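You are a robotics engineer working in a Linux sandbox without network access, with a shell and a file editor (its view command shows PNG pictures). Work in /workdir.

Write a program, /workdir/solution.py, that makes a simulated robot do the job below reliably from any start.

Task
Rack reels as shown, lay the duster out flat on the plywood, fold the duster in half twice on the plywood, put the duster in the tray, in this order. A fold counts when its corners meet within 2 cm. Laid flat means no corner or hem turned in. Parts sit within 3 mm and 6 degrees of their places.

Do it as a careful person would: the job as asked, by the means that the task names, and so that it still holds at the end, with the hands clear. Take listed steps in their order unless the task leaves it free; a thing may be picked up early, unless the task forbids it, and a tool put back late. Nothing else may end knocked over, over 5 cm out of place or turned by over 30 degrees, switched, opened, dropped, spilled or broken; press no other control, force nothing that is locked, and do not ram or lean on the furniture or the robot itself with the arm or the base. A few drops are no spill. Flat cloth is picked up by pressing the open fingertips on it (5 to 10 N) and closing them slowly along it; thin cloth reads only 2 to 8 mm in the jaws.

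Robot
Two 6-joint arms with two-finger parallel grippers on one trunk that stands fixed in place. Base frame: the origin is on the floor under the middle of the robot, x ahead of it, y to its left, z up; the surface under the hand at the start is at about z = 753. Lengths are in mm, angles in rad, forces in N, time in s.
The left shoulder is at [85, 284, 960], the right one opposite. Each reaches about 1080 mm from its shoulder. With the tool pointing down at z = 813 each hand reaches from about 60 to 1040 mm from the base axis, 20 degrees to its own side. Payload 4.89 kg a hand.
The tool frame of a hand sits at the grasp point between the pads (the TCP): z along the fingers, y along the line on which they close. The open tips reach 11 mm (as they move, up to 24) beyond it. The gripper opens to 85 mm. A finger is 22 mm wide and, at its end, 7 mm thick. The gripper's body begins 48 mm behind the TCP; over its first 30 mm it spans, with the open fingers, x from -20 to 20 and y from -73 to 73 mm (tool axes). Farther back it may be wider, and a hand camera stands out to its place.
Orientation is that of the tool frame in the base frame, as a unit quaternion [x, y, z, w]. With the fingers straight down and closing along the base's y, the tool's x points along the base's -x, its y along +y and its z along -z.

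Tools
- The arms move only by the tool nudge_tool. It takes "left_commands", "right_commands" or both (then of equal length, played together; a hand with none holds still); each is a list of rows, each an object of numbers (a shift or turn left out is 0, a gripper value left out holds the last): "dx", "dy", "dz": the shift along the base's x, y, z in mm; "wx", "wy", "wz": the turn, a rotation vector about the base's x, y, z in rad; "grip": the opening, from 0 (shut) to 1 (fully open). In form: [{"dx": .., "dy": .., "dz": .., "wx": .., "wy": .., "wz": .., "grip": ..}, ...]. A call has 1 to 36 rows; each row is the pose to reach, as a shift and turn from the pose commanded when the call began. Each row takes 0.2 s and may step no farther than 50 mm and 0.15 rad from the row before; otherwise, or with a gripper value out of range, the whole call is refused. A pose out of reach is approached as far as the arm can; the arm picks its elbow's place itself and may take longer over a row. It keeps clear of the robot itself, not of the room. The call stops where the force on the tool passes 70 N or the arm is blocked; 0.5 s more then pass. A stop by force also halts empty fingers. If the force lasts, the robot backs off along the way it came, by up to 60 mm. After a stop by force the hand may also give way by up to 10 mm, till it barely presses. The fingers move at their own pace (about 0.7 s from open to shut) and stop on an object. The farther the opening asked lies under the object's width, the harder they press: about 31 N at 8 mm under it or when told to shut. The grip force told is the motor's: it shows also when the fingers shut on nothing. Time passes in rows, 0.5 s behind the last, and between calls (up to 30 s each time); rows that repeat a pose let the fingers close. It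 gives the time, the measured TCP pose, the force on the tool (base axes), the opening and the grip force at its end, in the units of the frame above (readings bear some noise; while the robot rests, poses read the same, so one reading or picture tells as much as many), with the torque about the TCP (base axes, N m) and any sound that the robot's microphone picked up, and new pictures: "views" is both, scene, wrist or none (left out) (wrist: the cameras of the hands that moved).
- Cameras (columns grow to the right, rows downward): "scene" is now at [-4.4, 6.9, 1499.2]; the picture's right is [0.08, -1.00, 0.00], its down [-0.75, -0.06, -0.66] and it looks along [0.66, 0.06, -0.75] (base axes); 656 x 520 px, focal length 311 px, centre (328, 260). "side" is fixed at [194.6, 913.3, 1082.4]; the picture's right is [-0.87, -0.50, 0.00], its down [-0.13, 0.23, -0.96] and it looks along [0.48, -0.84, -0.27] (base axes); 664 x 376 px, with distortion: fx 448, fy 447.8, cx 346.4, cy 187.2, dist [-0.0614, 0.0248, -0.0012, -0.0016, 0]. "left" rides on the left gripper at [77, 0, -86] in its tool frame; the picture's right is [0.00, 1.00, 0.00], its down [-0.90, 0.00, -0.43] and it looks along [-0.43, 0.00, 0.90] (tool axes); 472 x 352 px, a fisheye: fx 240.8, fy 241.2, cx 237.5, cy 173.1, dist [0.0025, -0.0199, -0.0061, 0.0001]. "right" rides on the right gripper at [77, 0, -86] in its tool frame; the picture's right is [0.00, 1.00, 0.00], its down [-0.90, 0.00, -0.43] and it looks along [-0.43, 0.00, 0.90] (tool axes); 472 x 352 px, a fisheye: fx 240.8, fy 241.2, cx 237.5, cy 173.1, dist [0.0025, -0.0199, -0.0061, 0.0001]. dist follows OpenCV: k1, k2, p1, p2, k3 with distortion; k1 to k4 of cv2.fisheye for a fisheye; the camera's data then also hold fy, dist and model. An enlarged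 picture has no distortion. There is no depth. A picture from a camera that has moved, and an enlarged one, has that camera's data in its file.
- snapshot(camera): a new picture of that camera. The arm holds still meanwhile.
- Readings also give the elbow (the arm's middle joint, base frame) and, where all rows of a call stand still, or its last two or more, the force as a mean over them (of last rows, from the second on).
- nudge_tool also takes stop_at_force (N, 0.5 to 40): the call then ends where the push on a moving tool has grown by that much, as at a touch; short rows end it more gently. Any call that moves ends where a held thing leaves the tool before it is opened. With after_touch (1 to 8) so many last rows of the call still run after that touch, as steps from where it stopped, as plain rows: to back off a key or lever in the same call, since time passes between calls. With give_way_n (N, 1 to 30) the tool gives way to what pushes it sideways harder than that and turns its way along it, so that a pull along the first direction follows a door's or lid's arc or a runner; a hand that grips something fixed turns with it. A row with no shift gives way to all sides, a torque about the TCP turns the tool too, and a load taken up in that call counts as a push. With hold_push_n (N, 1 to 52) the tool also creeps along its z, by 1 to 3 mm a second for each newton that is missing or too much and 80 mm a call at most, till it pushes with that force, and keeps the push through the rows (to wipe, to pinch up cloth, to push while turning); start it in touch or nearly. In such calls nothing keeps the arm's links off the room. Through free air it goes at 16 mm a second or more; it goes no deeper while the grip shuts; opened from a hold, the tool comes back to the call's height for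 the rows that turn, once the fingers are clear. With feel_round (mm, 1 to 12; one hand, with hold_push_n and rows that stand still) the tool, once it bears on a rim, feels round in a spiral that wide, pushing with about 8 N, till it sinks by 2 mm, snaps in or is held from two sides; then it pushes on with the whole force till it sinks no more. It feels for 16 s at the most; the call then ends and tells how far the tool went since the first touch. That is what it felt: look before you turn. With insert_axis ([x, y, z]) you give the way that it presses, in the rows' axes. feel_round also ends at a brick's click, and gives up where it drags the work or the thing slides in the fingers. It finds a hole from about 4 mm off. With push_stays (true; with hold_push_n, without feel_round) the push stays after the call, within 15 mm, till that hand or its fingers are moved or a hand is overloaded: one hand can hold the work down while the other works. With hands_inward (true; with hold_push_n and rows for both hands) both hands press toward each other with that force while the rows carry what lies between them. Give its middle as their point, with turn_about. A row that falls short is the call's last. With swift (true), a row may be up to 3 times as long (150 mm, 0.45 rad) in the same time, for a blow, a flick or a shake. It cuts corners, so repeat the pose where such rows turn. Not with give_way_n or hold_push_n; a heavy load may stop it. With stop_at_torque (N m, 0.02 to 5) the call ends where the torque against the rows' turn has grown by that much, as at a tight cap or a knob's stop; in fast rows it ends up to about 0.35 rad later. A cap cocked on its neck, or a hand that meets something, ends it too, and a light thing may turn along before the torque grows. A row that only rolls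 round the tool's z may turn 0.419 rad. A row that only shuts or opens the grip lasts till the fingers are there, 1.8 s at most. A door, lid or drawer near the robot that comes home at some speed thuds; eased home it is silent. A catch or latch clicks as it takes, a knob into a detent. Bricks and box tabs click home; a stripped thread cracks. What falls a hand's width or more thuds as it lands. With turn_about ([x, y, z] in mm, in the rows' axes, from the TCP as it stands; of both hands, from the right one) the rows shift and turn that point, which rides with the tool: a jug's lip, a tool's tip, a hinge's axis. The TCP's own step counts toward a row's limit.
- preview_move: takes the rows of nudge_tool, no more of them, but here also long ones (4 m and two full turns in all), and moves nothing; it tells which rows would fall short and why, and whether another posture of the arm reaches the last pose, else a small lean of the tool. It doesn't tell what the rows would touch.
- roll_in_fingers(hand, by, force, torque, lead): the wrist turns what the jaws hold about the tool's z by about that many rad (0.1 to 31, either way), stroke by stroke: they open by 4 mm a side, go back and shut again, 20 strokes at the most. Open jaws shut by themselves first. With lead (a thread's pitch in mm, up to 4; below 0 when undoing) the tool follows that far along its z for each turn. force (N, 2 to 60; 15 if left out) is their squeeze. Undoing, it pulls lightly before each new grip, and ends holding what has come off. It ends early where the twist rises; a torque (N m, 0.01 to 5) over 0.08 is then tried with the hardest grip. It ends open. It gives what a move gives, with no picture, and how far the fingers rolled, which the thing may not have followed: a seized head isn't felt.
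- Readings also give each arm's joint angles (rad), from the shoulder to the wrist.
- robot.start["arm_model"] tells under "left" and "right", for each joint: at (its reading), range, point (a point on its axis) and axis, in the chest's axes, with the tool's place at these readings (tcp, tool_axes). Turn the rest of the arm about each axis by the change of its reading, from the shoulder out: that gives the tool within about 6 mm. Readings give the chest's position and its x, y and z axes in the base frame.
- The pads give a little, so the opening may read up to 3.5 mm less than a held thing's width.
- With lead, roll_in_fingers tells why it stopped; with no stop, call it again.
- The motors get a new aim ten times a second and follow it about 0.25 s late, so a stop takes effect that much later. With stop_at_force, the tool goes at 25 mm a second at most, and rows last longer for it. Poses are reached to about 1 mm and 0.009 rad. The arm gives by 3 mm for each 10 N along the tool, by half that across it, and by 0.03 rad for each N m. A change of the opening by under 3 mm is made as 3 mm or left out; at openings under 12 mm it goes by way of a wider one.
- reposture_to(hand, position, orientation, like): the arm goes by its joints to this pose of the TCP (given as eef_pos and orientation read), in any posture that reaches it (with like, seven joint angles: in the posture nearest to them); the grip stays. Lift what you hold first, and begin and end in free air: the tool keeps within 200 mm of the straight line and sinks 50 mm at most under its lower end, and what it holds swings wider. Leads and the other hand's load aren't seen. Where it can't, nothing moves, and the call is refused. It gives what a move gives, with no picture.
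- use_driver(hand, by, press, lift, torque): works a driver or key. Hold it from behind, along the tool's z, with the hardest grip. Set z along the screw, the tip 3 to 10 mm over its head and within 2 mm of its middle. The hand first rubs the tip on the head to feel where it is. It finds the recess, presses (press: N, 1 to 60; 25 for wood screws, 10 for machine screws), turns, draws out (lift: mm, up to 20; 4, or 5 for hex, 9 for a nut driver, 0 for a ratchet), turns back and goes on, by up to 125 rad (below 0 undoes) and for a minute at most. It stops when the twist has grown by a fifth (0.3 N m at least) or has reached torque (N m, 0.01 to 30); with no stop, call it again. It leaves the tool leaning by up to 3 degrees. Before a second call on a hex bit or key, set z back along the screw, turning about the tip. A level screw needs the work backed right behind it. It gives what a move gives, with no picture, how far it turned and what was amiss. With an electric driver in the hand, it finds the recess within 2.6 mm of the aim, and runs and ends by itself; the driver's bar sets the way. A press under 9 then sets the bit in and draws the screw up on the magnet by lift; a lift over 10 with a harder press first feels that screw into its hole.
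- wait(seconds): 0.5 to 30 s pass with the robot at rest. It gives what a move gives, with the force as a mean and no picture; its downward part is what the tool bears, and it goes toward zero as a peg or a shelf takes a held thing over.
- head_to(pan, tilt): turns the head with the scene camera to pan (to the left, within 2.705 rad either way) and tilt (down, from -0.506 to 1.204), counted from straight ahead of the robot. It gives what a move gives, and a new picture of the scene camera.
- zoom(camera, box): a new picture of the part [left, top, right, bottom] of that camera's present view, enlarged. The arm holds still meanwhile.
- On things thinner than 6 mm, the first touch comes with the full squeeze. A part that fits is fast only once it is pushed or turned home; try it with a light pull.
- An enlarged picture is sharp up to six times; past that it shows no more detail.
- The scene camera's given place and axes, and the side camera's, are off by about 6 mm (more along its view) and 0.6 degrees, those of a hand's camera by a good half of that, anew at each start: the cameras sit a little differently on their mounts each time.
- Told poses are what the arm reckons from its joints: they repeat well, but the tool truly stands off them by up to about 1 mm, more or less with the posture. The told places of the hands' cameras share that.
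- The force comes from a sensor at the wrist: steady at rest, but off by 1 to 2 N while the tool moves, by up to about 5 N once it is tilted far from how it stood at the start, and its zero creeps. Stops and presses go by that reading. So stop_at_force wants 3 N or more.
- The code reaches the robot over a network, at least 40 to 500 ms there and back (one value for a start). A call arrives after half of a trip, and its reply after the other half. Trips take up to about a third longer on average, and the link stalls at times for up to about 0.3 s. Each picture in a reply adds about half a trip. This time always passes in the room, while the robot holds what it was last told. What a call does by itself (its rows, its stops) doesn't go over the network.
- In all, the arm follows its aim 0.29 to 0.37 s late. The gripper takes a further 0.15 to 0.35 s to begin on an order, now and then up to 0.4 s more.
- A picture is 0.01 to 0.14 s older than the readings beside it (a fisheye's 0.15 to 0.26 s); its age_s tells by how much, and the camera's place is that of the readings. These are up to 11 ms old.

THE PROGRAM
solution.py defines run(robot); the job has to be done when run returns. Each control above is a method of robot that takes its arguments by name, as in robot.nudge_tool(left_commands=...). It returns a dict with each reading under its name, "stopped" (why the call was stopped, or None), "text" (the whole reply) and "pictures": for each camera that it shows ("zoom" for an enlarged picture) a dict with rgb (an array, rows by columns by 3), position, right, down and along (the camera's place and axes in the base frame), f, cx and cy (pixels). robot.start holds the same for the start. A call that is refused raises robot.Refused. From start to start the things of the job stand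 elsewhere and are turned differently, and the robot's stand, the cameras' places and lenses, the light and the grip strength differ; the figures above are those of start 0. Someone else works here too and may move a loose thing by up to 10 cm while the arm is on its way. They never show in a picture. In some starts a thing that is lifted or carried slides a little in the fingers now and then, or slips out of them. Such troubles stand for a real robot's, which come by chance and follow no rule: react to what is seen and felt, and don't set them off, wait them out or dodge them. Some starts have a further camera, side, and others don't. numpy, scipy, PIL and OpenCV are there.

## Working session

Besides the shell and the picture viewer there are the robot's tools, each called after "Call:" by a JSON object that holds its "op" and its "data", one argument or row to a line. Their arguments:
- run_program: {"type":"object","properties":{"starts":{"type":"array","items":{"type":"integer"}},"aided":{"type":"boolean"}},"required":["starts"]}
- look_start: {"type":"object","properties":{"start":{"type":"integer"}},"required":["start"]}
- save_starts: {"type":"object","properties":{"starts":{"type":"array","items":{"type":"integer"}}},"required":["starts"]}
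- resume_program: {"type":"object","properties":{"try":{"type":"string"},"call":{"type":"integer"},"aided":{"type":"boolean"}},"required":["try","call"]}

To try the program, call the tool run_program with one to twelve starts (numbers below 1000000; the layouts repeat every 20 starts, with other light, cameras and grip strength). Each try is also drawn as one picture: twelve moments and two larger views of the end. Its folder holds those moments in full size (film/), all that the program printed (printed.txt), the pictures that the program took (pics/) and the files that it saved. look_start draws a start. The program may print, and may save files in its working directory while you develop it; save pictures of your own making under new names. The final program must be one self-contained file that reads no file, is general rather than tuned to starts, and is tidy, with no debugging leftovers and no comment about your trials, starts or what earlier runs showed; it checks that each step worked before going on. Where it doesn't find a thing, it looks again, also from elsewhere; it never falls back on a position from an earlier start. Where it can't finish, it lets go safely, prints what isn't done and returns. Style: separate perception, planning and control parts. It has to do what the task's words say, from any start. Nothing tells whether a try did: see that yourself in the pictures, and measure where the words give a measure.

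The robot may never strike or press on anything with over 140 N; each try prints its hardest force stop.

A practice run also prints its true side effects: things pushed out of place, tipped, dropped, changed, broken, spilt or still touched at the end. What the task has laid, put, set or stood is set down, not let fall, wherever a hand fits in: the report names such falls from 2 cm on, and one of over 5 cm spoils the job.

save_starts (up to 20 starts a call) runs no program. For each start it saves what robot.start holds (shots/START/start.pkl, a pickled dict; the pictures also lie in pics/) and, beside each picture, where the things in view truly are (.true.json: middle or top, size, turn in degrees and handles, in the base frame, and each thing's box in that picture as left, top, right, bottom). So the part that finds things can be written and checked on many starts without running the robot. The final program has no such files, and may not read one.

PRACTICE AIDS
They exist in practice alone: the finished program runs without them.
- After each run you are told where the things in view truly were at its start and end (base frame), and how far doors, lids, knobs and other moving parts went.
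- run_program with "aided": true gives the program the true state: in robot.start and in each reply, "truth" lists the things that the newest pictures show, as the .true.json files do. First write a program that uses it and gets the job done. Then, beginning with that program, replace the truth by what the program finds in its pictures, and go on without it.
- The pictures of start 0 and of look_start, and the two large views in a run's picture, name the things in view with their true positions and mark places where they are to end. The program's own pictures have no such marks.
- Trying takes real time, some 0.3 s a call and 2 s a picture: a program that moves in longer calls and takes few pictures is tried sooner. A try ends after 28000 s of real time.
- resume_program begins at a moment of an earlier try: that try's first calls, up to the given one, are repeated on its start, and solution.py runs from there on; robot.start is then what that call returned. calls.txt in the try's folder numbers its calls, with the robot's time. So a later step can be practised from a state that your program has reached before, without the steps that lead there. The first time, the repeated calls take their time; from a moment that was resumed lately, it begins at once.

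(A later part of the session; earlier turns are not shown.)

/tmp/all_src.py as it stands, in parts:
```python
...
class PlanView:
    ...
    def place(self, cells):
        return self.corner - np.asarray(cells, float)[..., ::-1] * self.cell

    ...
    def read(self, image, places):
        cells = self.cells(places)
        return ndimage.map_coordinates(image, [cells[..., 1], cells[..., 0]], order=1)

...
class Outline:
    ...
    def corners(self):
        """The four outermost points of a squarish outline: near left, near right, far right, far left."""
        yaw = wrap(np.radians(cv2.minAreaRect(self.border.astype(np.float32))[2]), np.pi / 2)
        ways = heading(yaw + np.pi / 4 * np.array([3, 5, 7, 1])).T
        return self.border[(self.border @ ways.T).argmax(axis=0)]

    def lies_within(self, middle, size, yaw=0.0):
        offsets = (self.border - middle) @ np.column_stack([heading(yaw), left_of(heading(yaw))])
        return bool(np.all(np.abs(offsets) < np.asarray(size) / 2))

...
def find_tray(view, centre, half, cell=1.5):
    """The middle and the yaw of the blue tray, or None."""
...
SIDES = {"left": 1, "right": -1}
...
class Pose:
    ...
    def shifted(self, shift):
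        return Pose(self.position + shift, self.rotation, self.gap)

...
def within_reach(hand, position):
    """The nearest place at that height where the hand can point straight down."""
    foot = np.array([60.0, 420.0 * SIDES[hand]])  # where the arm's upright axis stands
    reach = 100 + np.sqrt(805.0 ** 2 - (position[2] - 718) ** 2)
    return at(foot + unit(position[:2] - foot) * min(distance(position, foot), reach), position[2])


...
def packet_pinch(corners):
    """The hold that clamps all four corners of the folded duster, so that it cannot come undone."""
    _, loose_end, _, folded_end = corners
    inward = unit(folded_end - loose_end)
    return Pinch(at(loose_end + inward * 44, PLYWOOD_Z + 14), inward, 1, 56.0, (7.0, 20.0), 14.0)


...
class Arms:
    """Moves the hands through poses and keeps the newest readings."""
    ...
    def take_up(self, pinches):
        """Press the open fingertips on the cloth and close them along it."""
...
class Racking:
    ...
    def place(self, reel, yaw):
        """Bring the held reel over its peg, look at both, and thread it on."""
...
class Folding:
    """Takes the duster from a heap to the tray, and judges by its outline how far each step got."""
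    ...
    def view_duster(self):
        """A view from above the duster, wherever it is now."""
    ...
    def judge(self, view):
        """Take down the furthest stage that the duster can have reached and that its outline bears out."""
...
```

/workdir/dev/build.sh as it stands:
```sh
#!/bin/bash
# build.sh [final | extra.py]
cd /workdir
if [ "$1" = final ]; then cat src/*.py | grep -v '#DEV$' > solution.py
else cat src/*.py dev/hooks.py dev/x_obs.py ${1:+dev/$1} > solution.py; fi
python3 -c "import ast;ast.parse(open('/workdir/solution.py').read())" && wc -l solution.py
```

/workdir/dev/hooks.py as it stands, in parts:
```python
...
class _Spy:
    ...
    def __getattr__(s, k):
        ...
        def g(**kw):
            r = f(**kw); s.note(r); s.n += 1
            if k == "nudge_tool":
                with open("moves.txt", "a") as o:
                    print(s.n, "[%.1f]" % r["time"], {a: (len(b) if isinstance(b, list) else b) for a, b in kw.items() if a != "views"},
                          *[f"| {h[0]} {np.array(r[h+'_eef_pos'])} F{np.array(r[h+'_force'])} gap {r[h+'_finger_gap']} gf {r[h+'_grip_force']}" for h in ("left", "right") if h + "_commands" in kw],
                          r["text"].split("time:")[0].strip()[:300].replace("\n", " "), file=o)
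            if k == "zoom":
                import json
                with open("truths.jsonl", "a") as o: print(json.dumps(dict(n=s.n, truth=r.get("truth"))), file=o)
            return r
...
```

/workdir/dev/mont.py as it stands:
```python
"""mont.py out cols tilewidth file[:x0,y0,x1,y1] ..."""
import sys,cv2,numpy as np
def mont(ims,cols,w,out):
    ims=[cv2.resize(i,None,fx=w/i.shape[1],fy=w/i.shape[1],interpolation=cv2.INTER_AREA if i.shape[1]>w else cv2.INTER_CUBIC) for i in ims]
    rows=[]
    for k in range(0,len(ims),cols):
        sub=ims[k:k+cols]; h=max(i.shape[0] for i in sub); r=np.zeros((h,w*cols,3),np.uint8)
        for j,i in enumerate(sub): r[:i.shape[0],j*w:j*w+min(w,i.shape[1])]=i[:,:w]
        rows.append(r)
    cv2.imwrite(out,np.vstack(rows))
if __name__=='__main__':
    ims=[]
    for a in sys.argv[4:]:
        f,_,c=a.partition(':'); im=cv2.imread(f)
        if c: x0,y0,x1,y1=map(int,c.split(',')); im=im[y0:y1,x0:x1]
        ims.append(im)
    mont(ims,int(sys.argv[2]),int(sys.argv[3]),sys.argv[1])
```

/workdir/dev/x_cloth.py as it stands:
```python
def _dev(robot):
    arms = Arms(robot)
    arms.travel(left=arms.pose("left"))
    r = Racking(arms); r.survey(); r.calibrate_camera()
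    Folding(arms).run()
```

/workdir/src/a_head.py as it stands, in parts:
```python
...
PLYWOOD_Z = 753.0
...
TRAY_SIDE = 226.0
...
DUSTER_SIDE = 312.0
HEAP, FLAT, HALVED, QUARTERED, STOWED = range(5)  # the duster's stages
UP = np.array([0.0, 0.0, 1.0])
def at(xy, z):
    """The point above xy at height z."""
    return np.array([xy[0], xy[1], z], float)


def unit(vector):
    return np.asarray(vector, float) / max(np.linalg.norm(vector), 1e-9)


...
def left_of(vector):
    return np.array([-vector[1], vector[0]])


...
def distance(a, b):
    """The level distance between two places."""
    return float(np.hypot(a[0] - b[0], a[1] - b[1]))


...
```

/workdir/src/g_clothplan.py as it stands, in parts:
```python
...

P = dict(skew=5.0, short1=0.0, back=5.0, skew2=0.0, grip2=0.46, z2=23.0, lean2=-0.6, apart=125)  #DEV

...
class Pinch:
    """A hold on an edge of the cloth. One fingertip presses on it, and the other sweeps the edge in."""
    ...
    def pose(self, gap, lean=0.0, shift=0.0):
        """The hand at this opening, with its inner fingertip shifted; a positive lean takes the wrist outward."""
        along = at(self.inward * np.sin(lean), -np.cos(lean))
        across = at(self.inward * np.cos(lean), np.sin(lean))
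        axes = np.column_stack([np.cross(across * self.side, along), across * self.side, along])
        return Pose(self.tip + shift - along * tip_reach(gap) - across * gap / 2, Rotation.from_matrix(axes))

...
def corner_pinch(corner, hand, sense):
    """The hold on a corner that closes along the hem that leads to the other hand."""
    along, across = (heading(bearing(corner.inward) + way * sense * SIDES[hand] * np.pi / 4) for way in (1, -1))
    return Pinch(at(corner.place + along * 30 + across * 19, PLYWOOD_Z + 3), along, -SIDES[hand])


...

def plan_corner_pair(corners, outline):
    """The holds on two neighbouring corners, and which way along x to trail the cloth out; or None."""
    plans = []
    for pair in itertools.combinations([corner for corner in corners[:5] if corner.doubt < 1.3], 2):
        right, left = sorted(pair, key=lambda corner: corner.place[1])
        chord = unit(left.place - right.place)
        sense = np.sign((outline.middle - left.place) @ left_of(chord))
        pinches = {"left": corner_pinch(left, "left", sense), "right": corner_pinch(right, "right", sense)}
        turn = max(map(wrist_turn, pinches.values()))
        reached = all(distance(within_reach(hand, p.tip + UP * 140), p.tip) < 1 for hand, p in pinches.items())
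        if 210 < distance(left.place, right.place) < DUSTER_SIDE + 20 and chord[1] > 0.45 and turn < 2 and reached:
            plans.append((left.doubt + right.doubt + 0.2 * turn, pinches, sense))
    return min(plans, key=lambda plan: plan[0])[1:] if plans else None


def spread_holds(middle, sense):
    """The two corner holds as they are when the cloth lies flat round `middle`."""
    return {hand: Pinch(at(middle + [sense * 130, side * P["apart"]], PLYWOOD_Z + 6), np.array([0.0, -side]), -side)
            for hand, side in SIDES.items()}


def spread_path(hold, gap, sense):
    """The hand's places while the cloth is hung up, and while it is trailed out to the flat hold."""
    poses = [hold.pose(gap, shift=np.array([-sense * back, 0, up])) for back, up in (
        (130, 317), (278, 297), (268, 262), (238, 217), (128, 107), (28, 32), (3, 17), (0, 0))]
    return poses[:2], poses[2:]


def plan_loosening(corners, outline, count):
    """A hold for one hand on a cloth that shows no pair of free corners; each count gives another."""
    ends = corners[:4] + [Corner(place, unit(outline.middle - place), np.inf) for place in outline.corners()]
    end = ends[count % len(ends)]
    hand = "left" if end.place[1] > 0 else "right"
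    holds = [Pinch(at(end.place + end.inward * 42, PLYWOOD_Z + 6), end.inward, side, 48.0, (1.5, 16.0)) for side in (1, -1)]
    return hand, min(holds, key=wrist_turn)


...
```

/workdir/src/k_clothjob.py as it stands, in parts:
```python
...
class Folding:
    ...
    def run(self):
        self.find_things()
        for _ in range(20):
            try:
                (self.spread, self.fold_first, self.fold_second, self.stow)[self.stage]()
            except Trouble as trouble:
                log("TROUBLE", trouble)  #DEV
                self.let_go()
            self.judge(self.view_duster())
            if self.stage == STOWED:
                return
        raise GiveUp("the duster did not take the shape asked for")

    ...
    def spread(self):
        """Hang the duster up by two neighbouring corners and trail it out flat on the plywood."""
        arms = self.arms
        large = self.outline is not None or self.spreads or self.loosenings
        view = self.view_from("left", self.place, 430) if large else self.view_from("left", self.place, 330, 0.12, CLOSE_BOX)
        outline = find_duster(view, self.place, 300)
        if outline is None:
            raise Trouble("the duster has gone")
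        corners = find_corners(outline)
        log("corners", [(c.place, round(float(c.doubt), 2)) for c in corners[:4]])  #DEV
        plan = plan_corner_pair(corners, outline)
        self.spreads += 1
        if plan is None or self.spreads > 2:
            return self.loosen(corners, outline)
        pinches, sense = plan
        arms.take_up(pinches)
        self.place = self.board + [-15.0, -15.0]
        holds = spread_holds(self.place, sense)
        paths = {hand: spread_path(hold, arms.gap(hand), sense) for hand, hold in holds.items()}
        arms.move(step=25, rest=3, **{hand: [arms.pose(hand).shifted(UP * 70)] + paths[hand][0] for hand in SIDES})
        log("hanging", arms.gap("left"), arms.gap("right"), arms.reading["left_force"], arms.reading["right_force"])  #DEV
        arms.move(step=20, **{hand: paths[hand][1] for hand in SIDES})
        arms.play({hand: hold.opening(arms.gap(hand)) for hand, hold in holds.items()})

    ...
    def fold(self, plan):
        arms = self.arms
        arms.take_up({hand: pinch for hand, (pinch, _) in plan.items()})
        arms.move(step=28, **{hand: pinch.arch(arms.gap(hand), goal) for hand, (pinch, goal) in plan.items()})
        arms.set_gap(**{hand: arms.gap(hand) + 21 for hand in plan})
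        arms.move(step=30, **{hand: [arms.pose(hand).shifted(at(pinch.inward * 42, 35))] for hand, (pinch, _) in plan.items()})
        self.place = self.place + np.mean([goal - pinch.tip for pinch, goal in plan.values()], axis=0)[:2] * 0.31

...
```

Call:
{"op": "resume_program", "data": {
  "try": "020_start12",
  "call": 46,
  "aided": true
}}

```text
start 12: the program ran to its end; ended at 122 s after 2 calls; force stops 0; side effects: none; picture: runs/021_start12/film.png
truly, at the start (base frame, mm): reel rack middle [643.0, 253.0, 795.0], turned -92.0 degrees; large red reel middle [551.0, 244.0, 762.0], turned -79.0 degrees; large green reel middle [559.0, 163.0, 762.0], turned -95.0 degrees; large blue reel middle [494.0, 352.0, 762.0], turned -114.0 degrees; medium red reel middle [492.0, 152.0, 762.0], turned -90.0 degrees; medium green reel middle [742.0, 199.0, 762.0], turned 57.0 degrees; medium blue reel middle [442.0, 248.0, 762.0], turned 4.0 degrees; small red reel middle [363.0, 376.0, 762.0], turned -143.0 degrees; small green reel middle [372.0, 192.0, 762.0], turned -158.0 degrees; small blue reel middle [379.0, 278.0, 762.0], turned 115.0 degrees; duster middle [617.0, -72.0, 771.0], its own corners [[564.0, -53.0, 756.0], [607.0, -153.0, 758.0], [725.0, -149.0, 758.0], [580.0, 63.0, 757.0]], 37% lying open; plywood top [555.0, -110.0, 753.0], turned -90.0 degrees; tray top [478.0, -452.0, 754.0], turned -90.0 degrees; shard middle [708.0, -476.0, 757.0], turned 147.0 degrees; tray middle [478.0, -452.0, 765.0], turned -90.0 degrees; leaflet middle [891.0, 137.0, 883.0], turned -90.0 degrees
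truly, at the end (base frame, mm): reel rack middle [643.0, 253.0, 795.0], turned -92.0 degrees; large red reel middle [551.0, 244.0, 762.0], turned -79.0 degrees; large green reel middle [559.0, 163.0, 762.0], turned -95.0 degrees; large blue reel middle [494.0, 352.0, 762.0], turned -114.0 degrees; medium red reel middle [492.0, 152.0, 762.0], turned -90.0 degrees; medium green reel middle [742.0, 199.0, 762.0], turned 57.0 degrees; medium blue reel middle [442.0, 248.0, 762.0], turned 4.0 degrees; small red reel middle [363.0, 376.0, 762.0], turned -143.0 degrees; small green reel middle [372.0, 192.0, 762.0], turned -158.0 degrees; small blue reel middle [379.0, 278.0, 762.0], turned 115.0 degrees; duster middle [454.0, -203.0, 765.0], its own corners [[382.0, -269.0, 774.0], [378.0, -277.0, 756.0], [376.0, -277.0, 762.0], [381.0, -284.0, 770.0]], 26% lying open; plywood top [555.0, -110.0, 753.0], turned -90.0 degrees; tray top [478.0, -452.0, 754.0], turned -90.0 degrees; tray middle [478.0, -452.0, 765.0], turned -90.0 degrees; plug middle [616.0, -595.0, 768.0], turned 67.0 degrees; wire coil middle [678.0, -598.0, 800.0], turned -83.0 degrees
time: 117.2
left_eef_pos: [449.7, 479.7, 1080.1]
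left_orientation: [0.001, 1.0, 0.0, 0.0]
left_force
 last):
  File "solution.py", line 1313, in run
    try: _dev(_Spy(robot))
         ~~~~^^^^^^^^^^^^^
  File "solution.py", line 1345, in _dev
    f.judge(f.view_duster())
    ~~~~~~~^^^^^^^^^^^^^^^^^
  File "solution.py", line 1165, in judge
    if outline and outline.has_shape(stage) and self.is_in_place(view, outline, stage):
                                                ~~~~~~~~~~~~~~~~^^^^^^^^^^^^^^^^^^^^^^
  File "solution.py", line 1172, in is_in_place
    middle, yaw = find_tray(view, self.place, 300) or self.tray
    ^^^^^^^^^^^
TypeError: cannot unpack non-iterable NoneType object
```

```bash
cd /workdir && cat > dev/x_t.py <<'E'
def _dev(robot):
    arms = Arms(robot)
    f = Folding(arms); f.board = np.array([555., -110]); f.place = np.array([430., -225]); f.stage = HALVED
    f.judge(f.view_duster())
    pinch = packet_pinch(f.outline.corners())
    try: arms.take_up({"right": pinch})
    except Trouble: pass
    print(arms.reading["text"])
    print([k for k, v in arms.reading.items()])
E
dev/build.sh x_t.py
```

```text
1348 solution.py
```

Call:
{"op": "resume_program", "data": {
  "try": "020_start12",
  "call": 46,
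  "aided": true
}}

```text
start 12: the program ran to its end; ended at 132 s after 6 calls; force stops 0; side effects: duster is still touched; picture: runs/022_start12/film.png
truly, at the start (base frame, mm): reel rack middle [643.0, 253.0, 795.0], turned -92.0 degrees; large red reel middle [551.0, 244.0, 762.0], turned -79.0 degrees; large green reel middle [559.0, 163.0, 762.0], turned -95.0 degrees; large blue reel middle [494.0, 352.0, 762.0], turned -114.0 degrees; medium red reel middle [492.0, 152.0, 762.0], turned -90.0 degrees; medium green reel middle [742.0, 199.0, 762.0], turned 57.0 degrees; medium blue reel middle [442.0, 248.0, 762.0], turned 4.0 degrees; small red reel middle [363.0, 376.0, 762.0], turned -143.0 degrees; small green reel middle [372.0, 192.0, 762.0], turned -158.0 degrees; small blue reel middle [379.0, 278.0, 762.0], turned 115.0 degrees; duster middle [617.0, -72.0, 771.0], its own corners [[564.0, -53.0, 756.0], [607.0, -153.0, 758.0], [725.0, -149.0, 758.0], [580.0, 63.0, 757.0]], 37% lying open; plywood top [555.0, -110.0, 753.0], turned -90.0 degrees; tray top [478.0, -452.0, 754.0], turned -90.0 degrees; shard middle [708.0, -476.0, 757.0], turned 147.0 degrees; tray middle [478.0, -452.0, 765.0], turned -90.0 degrees; leaflet middle [891.0, 137.0, 883.0], turned -90.0 degrees
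truly, at the end (base frame, mm): reel rack middle [643.0, 253.0, 795.0], turned -92.0 degrees; large red reel middle [551.0, 244.0, 762.0], turned -79.0 degrees; large green reel middle [559.0, 163.0, 762.0], turned -95.0 degrees; large blue reel middle [494.0, 352.0, 762.0], turned -114.0 degrees; medium red reel middle [492.0, 152.0, 762.0], turned -90.0 degrees; medium green reel middle [742.0, 199.0, 762.0], turned 57.0 degrees; medium blue reel middle [442.0, 248.0, 762.0], turned 4.0 degrees; small red reel middle [363.0, 376.0, 762.0], turned -143.0 degrees; small green reel middle [372.0, 192.0, 762.0], turned -158.0 degrees; small blue reel middle [379.0, 278.0, 762.0], turned 115.0 degrees; duster middle [452.0, -206.0, 765.0], its own corners [[382.0, -271.0, 776.0], [383.0, -274.0, 757.0], [380.0, -274.0, 763.0], [384.0, -283.0, 772.0]], 26% lying open; plywood top [555.0, -110.0, 753.0], turned -90.0 degrees; tray top [478.0, -452.0, 754.0], turned -90.0 degrees; tray middle [478.0, -452.0, 765.0], turned -90.0 degrees; shard middle [708.0, -476.0, 757.0], turned 147.0 degrees; shard middle [683.0, -516.0, 754.0], turned 168.0 degrees
time: 132.4
left_eef_pos: [449.8, 480.1, 1080.5]
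left_orientation: [0.001, 1.0, 0.001, 0.0]
left_force: [0.0, -0.2, 0.1]
left_moment: [0.03, -0.01, 0.0]
left_finger_gap: 84.7
left_grip_force: 0.2
left_joint angles: [-0.497, -0.283, 0.0, 1.97, 1.689, 1.573, -0.499]
left_elbow: [-41.1, 356.8, 1367.9]
right_eef_pos: [391.6, -274.9, 783.0]
right_orientation: [0.373, 0.908, 0.175, 0.074]
right_force: [-2.4, -2.7, 8.1]
right_moment: [-0.06, 0.17, 0.07]
right_finger_gap: 33.3
right_grip_force: 1.1
right_joint angles: [-0.202, 0.225, 0.0, 2.78, 3.225, 1.255, 0.613]
right_elbow: [154.0, -432.0, 1374.0]
right hand out of reach, approached as far as the arm can: row 6 (row 6: the arm would meet the robot's body; short by 1.0 mm and 0.035 rad)
right joints allow a turn about the tool's z of: [2.443, -3.665]
chest position: [-0.2, 0.3, 960.1]
chest axes: [[1.0, 0.0, 0.0002], [0.0, 1.0, 0.0], [-0.0002, 0.0, 1.0]]
head pan, tilt: [-0.002, 0.801]
['stopped', 'text', 'time', 'left_eef_pos', 'left_orientation', 'left_force', 'left_moment', 'left_finger_gap', 'left_grip_force', 'left_joint angles', 'left_elbow', 'right_eef_pos', 'right_orientation', 'right_force', 'right_moment', 'right_finger_gap', 'right_grip_force', 'right_joint angles', 'right_elbow', 'right hand out of reach, approached as far as the arm can', "right joints allow a turn about the tool's z of", 'chest position', 'chest axes', 'head pan, tilt', 'truth', 'pictures']
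```

```bash
cd /workdir && L=""; for s in 2 6 7 11 12 15 16 19; do f=$(python3 - <<E
import json
d='runs/020_start$s/'
import glob
z=sorted(glob.glob(d+'pics/*zoom.png'))
print(z[6], z[7])
E
); L="$L $f"; done; python3 dev/mont.py /tmp/m.png 4 480 $L
```

```text
(no output)
```

View /tmp/m.png

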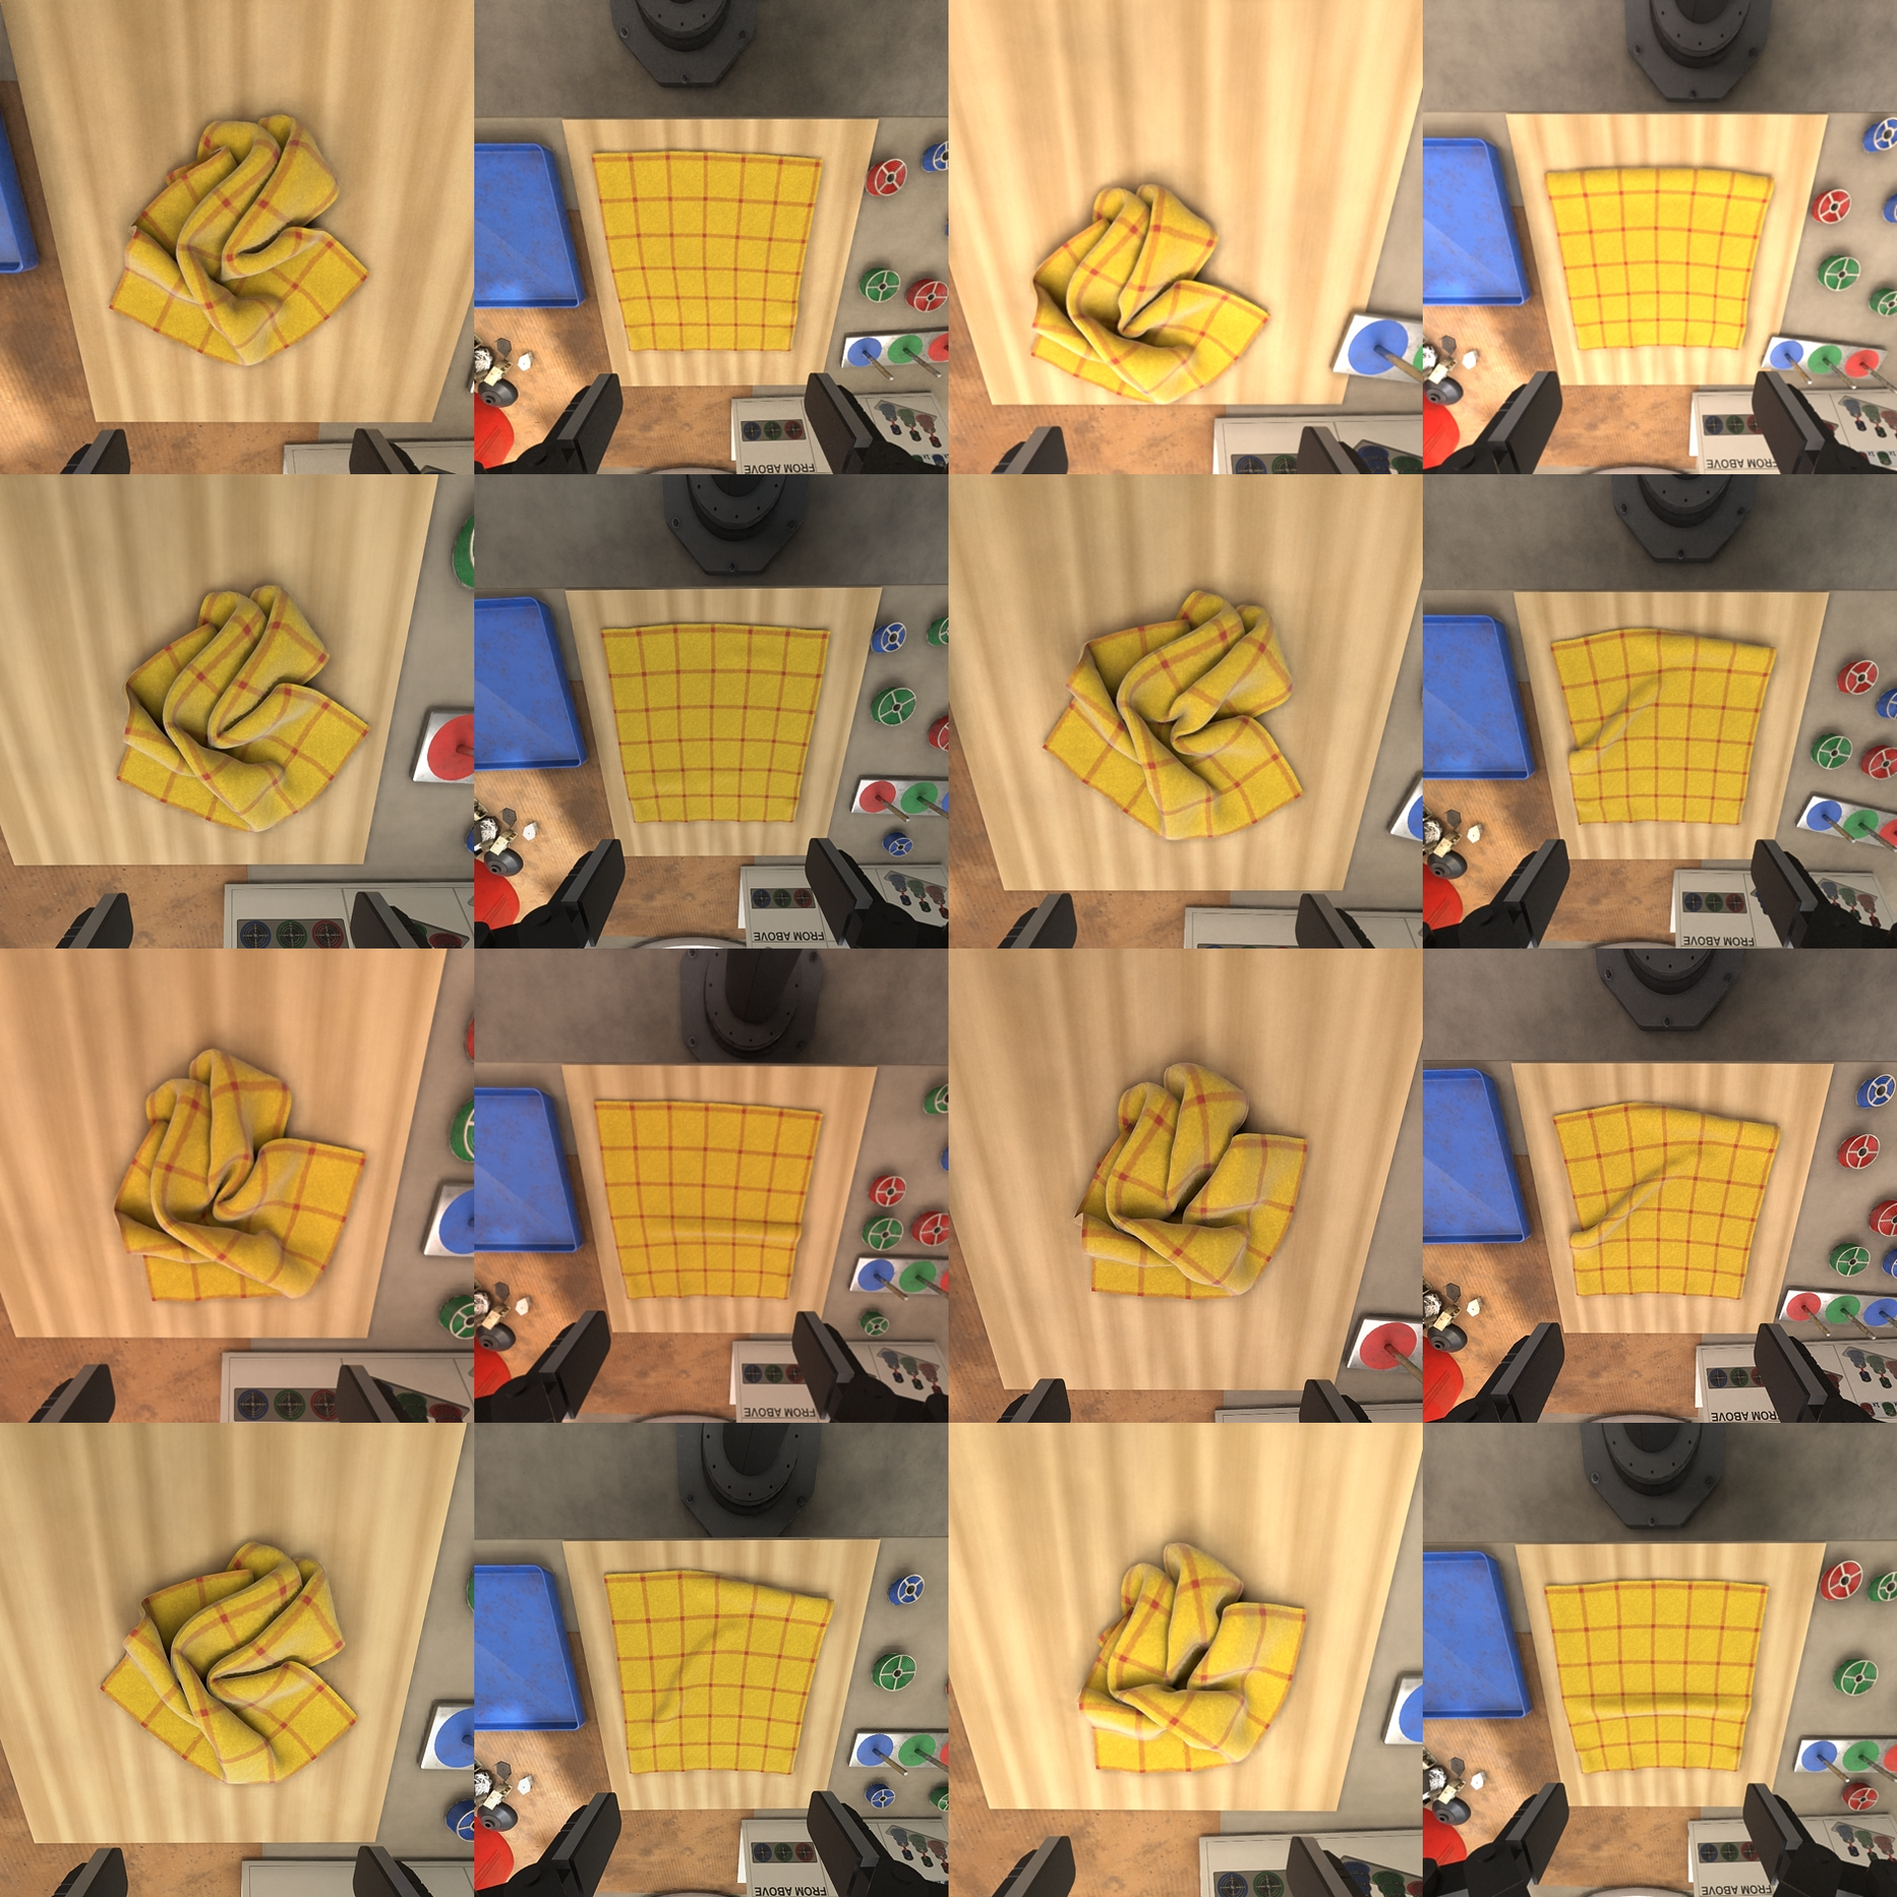

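```bash
cd /workdir && python3 - <<'E'
import re
p='src/g_clothplan.py'; s=open(p).read()
s=s.replace("apart=125)","apart=130, attempts=7)")
a=s.index("def plan_corner_pair"); b=s.index("def plan_loosening")
s=s[:a]+'''def plan_corner_pair(corners, outline):
    """The holds on two neighbouring corners, and which way along x to trail the cloth out; or None."""
    doubt = 2.6 if outline.area > 0.75 * DUSTER_SIDE ** 2 else 1.3
    plans = []
    for pair in itertools.combinations([corner for corner in corners[:5] if corner.doubt < doubt], 2):
        right, left = sorted(pair, key=lambda corner: corner.place[1])
        chord = unit(left.place - right.place)
        sense = np.sign((outline.middle - left.place) @ left_of(chord))
        pinches = {"left": corner_pinch(left, "left", sense), "right": corner_pinch(right, "right", sense)}
        turn = max(map(wrist_turn, pinches.values()))
        reached = all(distance(within_reach(hand, p.tip + UP * 140), p.tip) < 1 for hand, p in pinches.items())
        if 210 < distance(left.place, right.place) < DUSTER_SIDE + 20 and chord[1] > 0.45 and turn < 2 and reached:
            plans.append((left.doubt + right.doubt + 0.2 * turn - 0.4 * sense, pinches, sense))
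    return min(plans, key=lambda plan: plan[0])[1:] if plans else None


def folding_place(board):
    """The place on the plywood where both arms have most room to fold."""
    return board + np.clip([650.0, -10.0] - board, [-35, -25], [35, 25])


def spread_holds(middle, sense):
    """The two corner holds as they are when the cloth lies flat round `middle`."""
    return {hand: Pinch(at(middle + [sense * 135, side * P["apart"]], PLYWOOD_Z + 6), np.array([0.0, -side]), -side)
            for hand, side in SIDES.items()}


def spread_path(hold, gap, sense):
    """The hand's places while the cloth is hung up, and while it is trailed out to the flat hold."""
    poses = [hold.pose(gap, shift=np.array([-sense * back, 0, up])) for back, up in (
        (170, 322), (360, 318), (290, 272), (190, 172), (90, 80), (30, 24), (0, 0))]
    poses = [pose.shifted([min(805 - pose.position[0], 0), 0, 0]) for pose in poses]
    return poses[:2], poses[2:]


'''+s[b:]
open(p,'w').write(s)
p='src/k_clothjob.py'; s=open(p).read()
s=s.replace("for _ in range(20):",'for _ in range(P["attempts"]):')
s=s.replace("self.place = self.board + [-15.0, -15.0]","self.place = folding_place(self.board) if sense > 0 else self.board - [45.0, 0.0]")
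s=s.replace('''            middle, yaw = find_tray(view, self.place, 300) or self.tray
            return outline.lies_within(middle, TRAY_SIDE, yaw)''','''            tray = find_tray(view, self.place, 300) or self.tray
            return tray is not None and outline.lies_within(tray[0], TRAY_SIDE, tray[1])''')
open(p,'w').write(s)
p='dev/hooks.py'; s=open(p).read()
s=s.replace('''r["text"].split("time:")[0].strip()[:300].replace("\\n", " "), file=o)''','''r["text"].split("time:")[0].strip()[:300].replace("\\n", " "), *[l for l in r["text"].split("\\n") if "out of reach" in l], file=o)''')
open(p,'w').write(s)
E
grep -n "out of reach" dev/hooks.py | cut -c1-80; dev/build.sh x_cloth.py
```

```text
32:                          r["text"].split("time:")[0].strip()[:300].replace("
1351 solution.py
```

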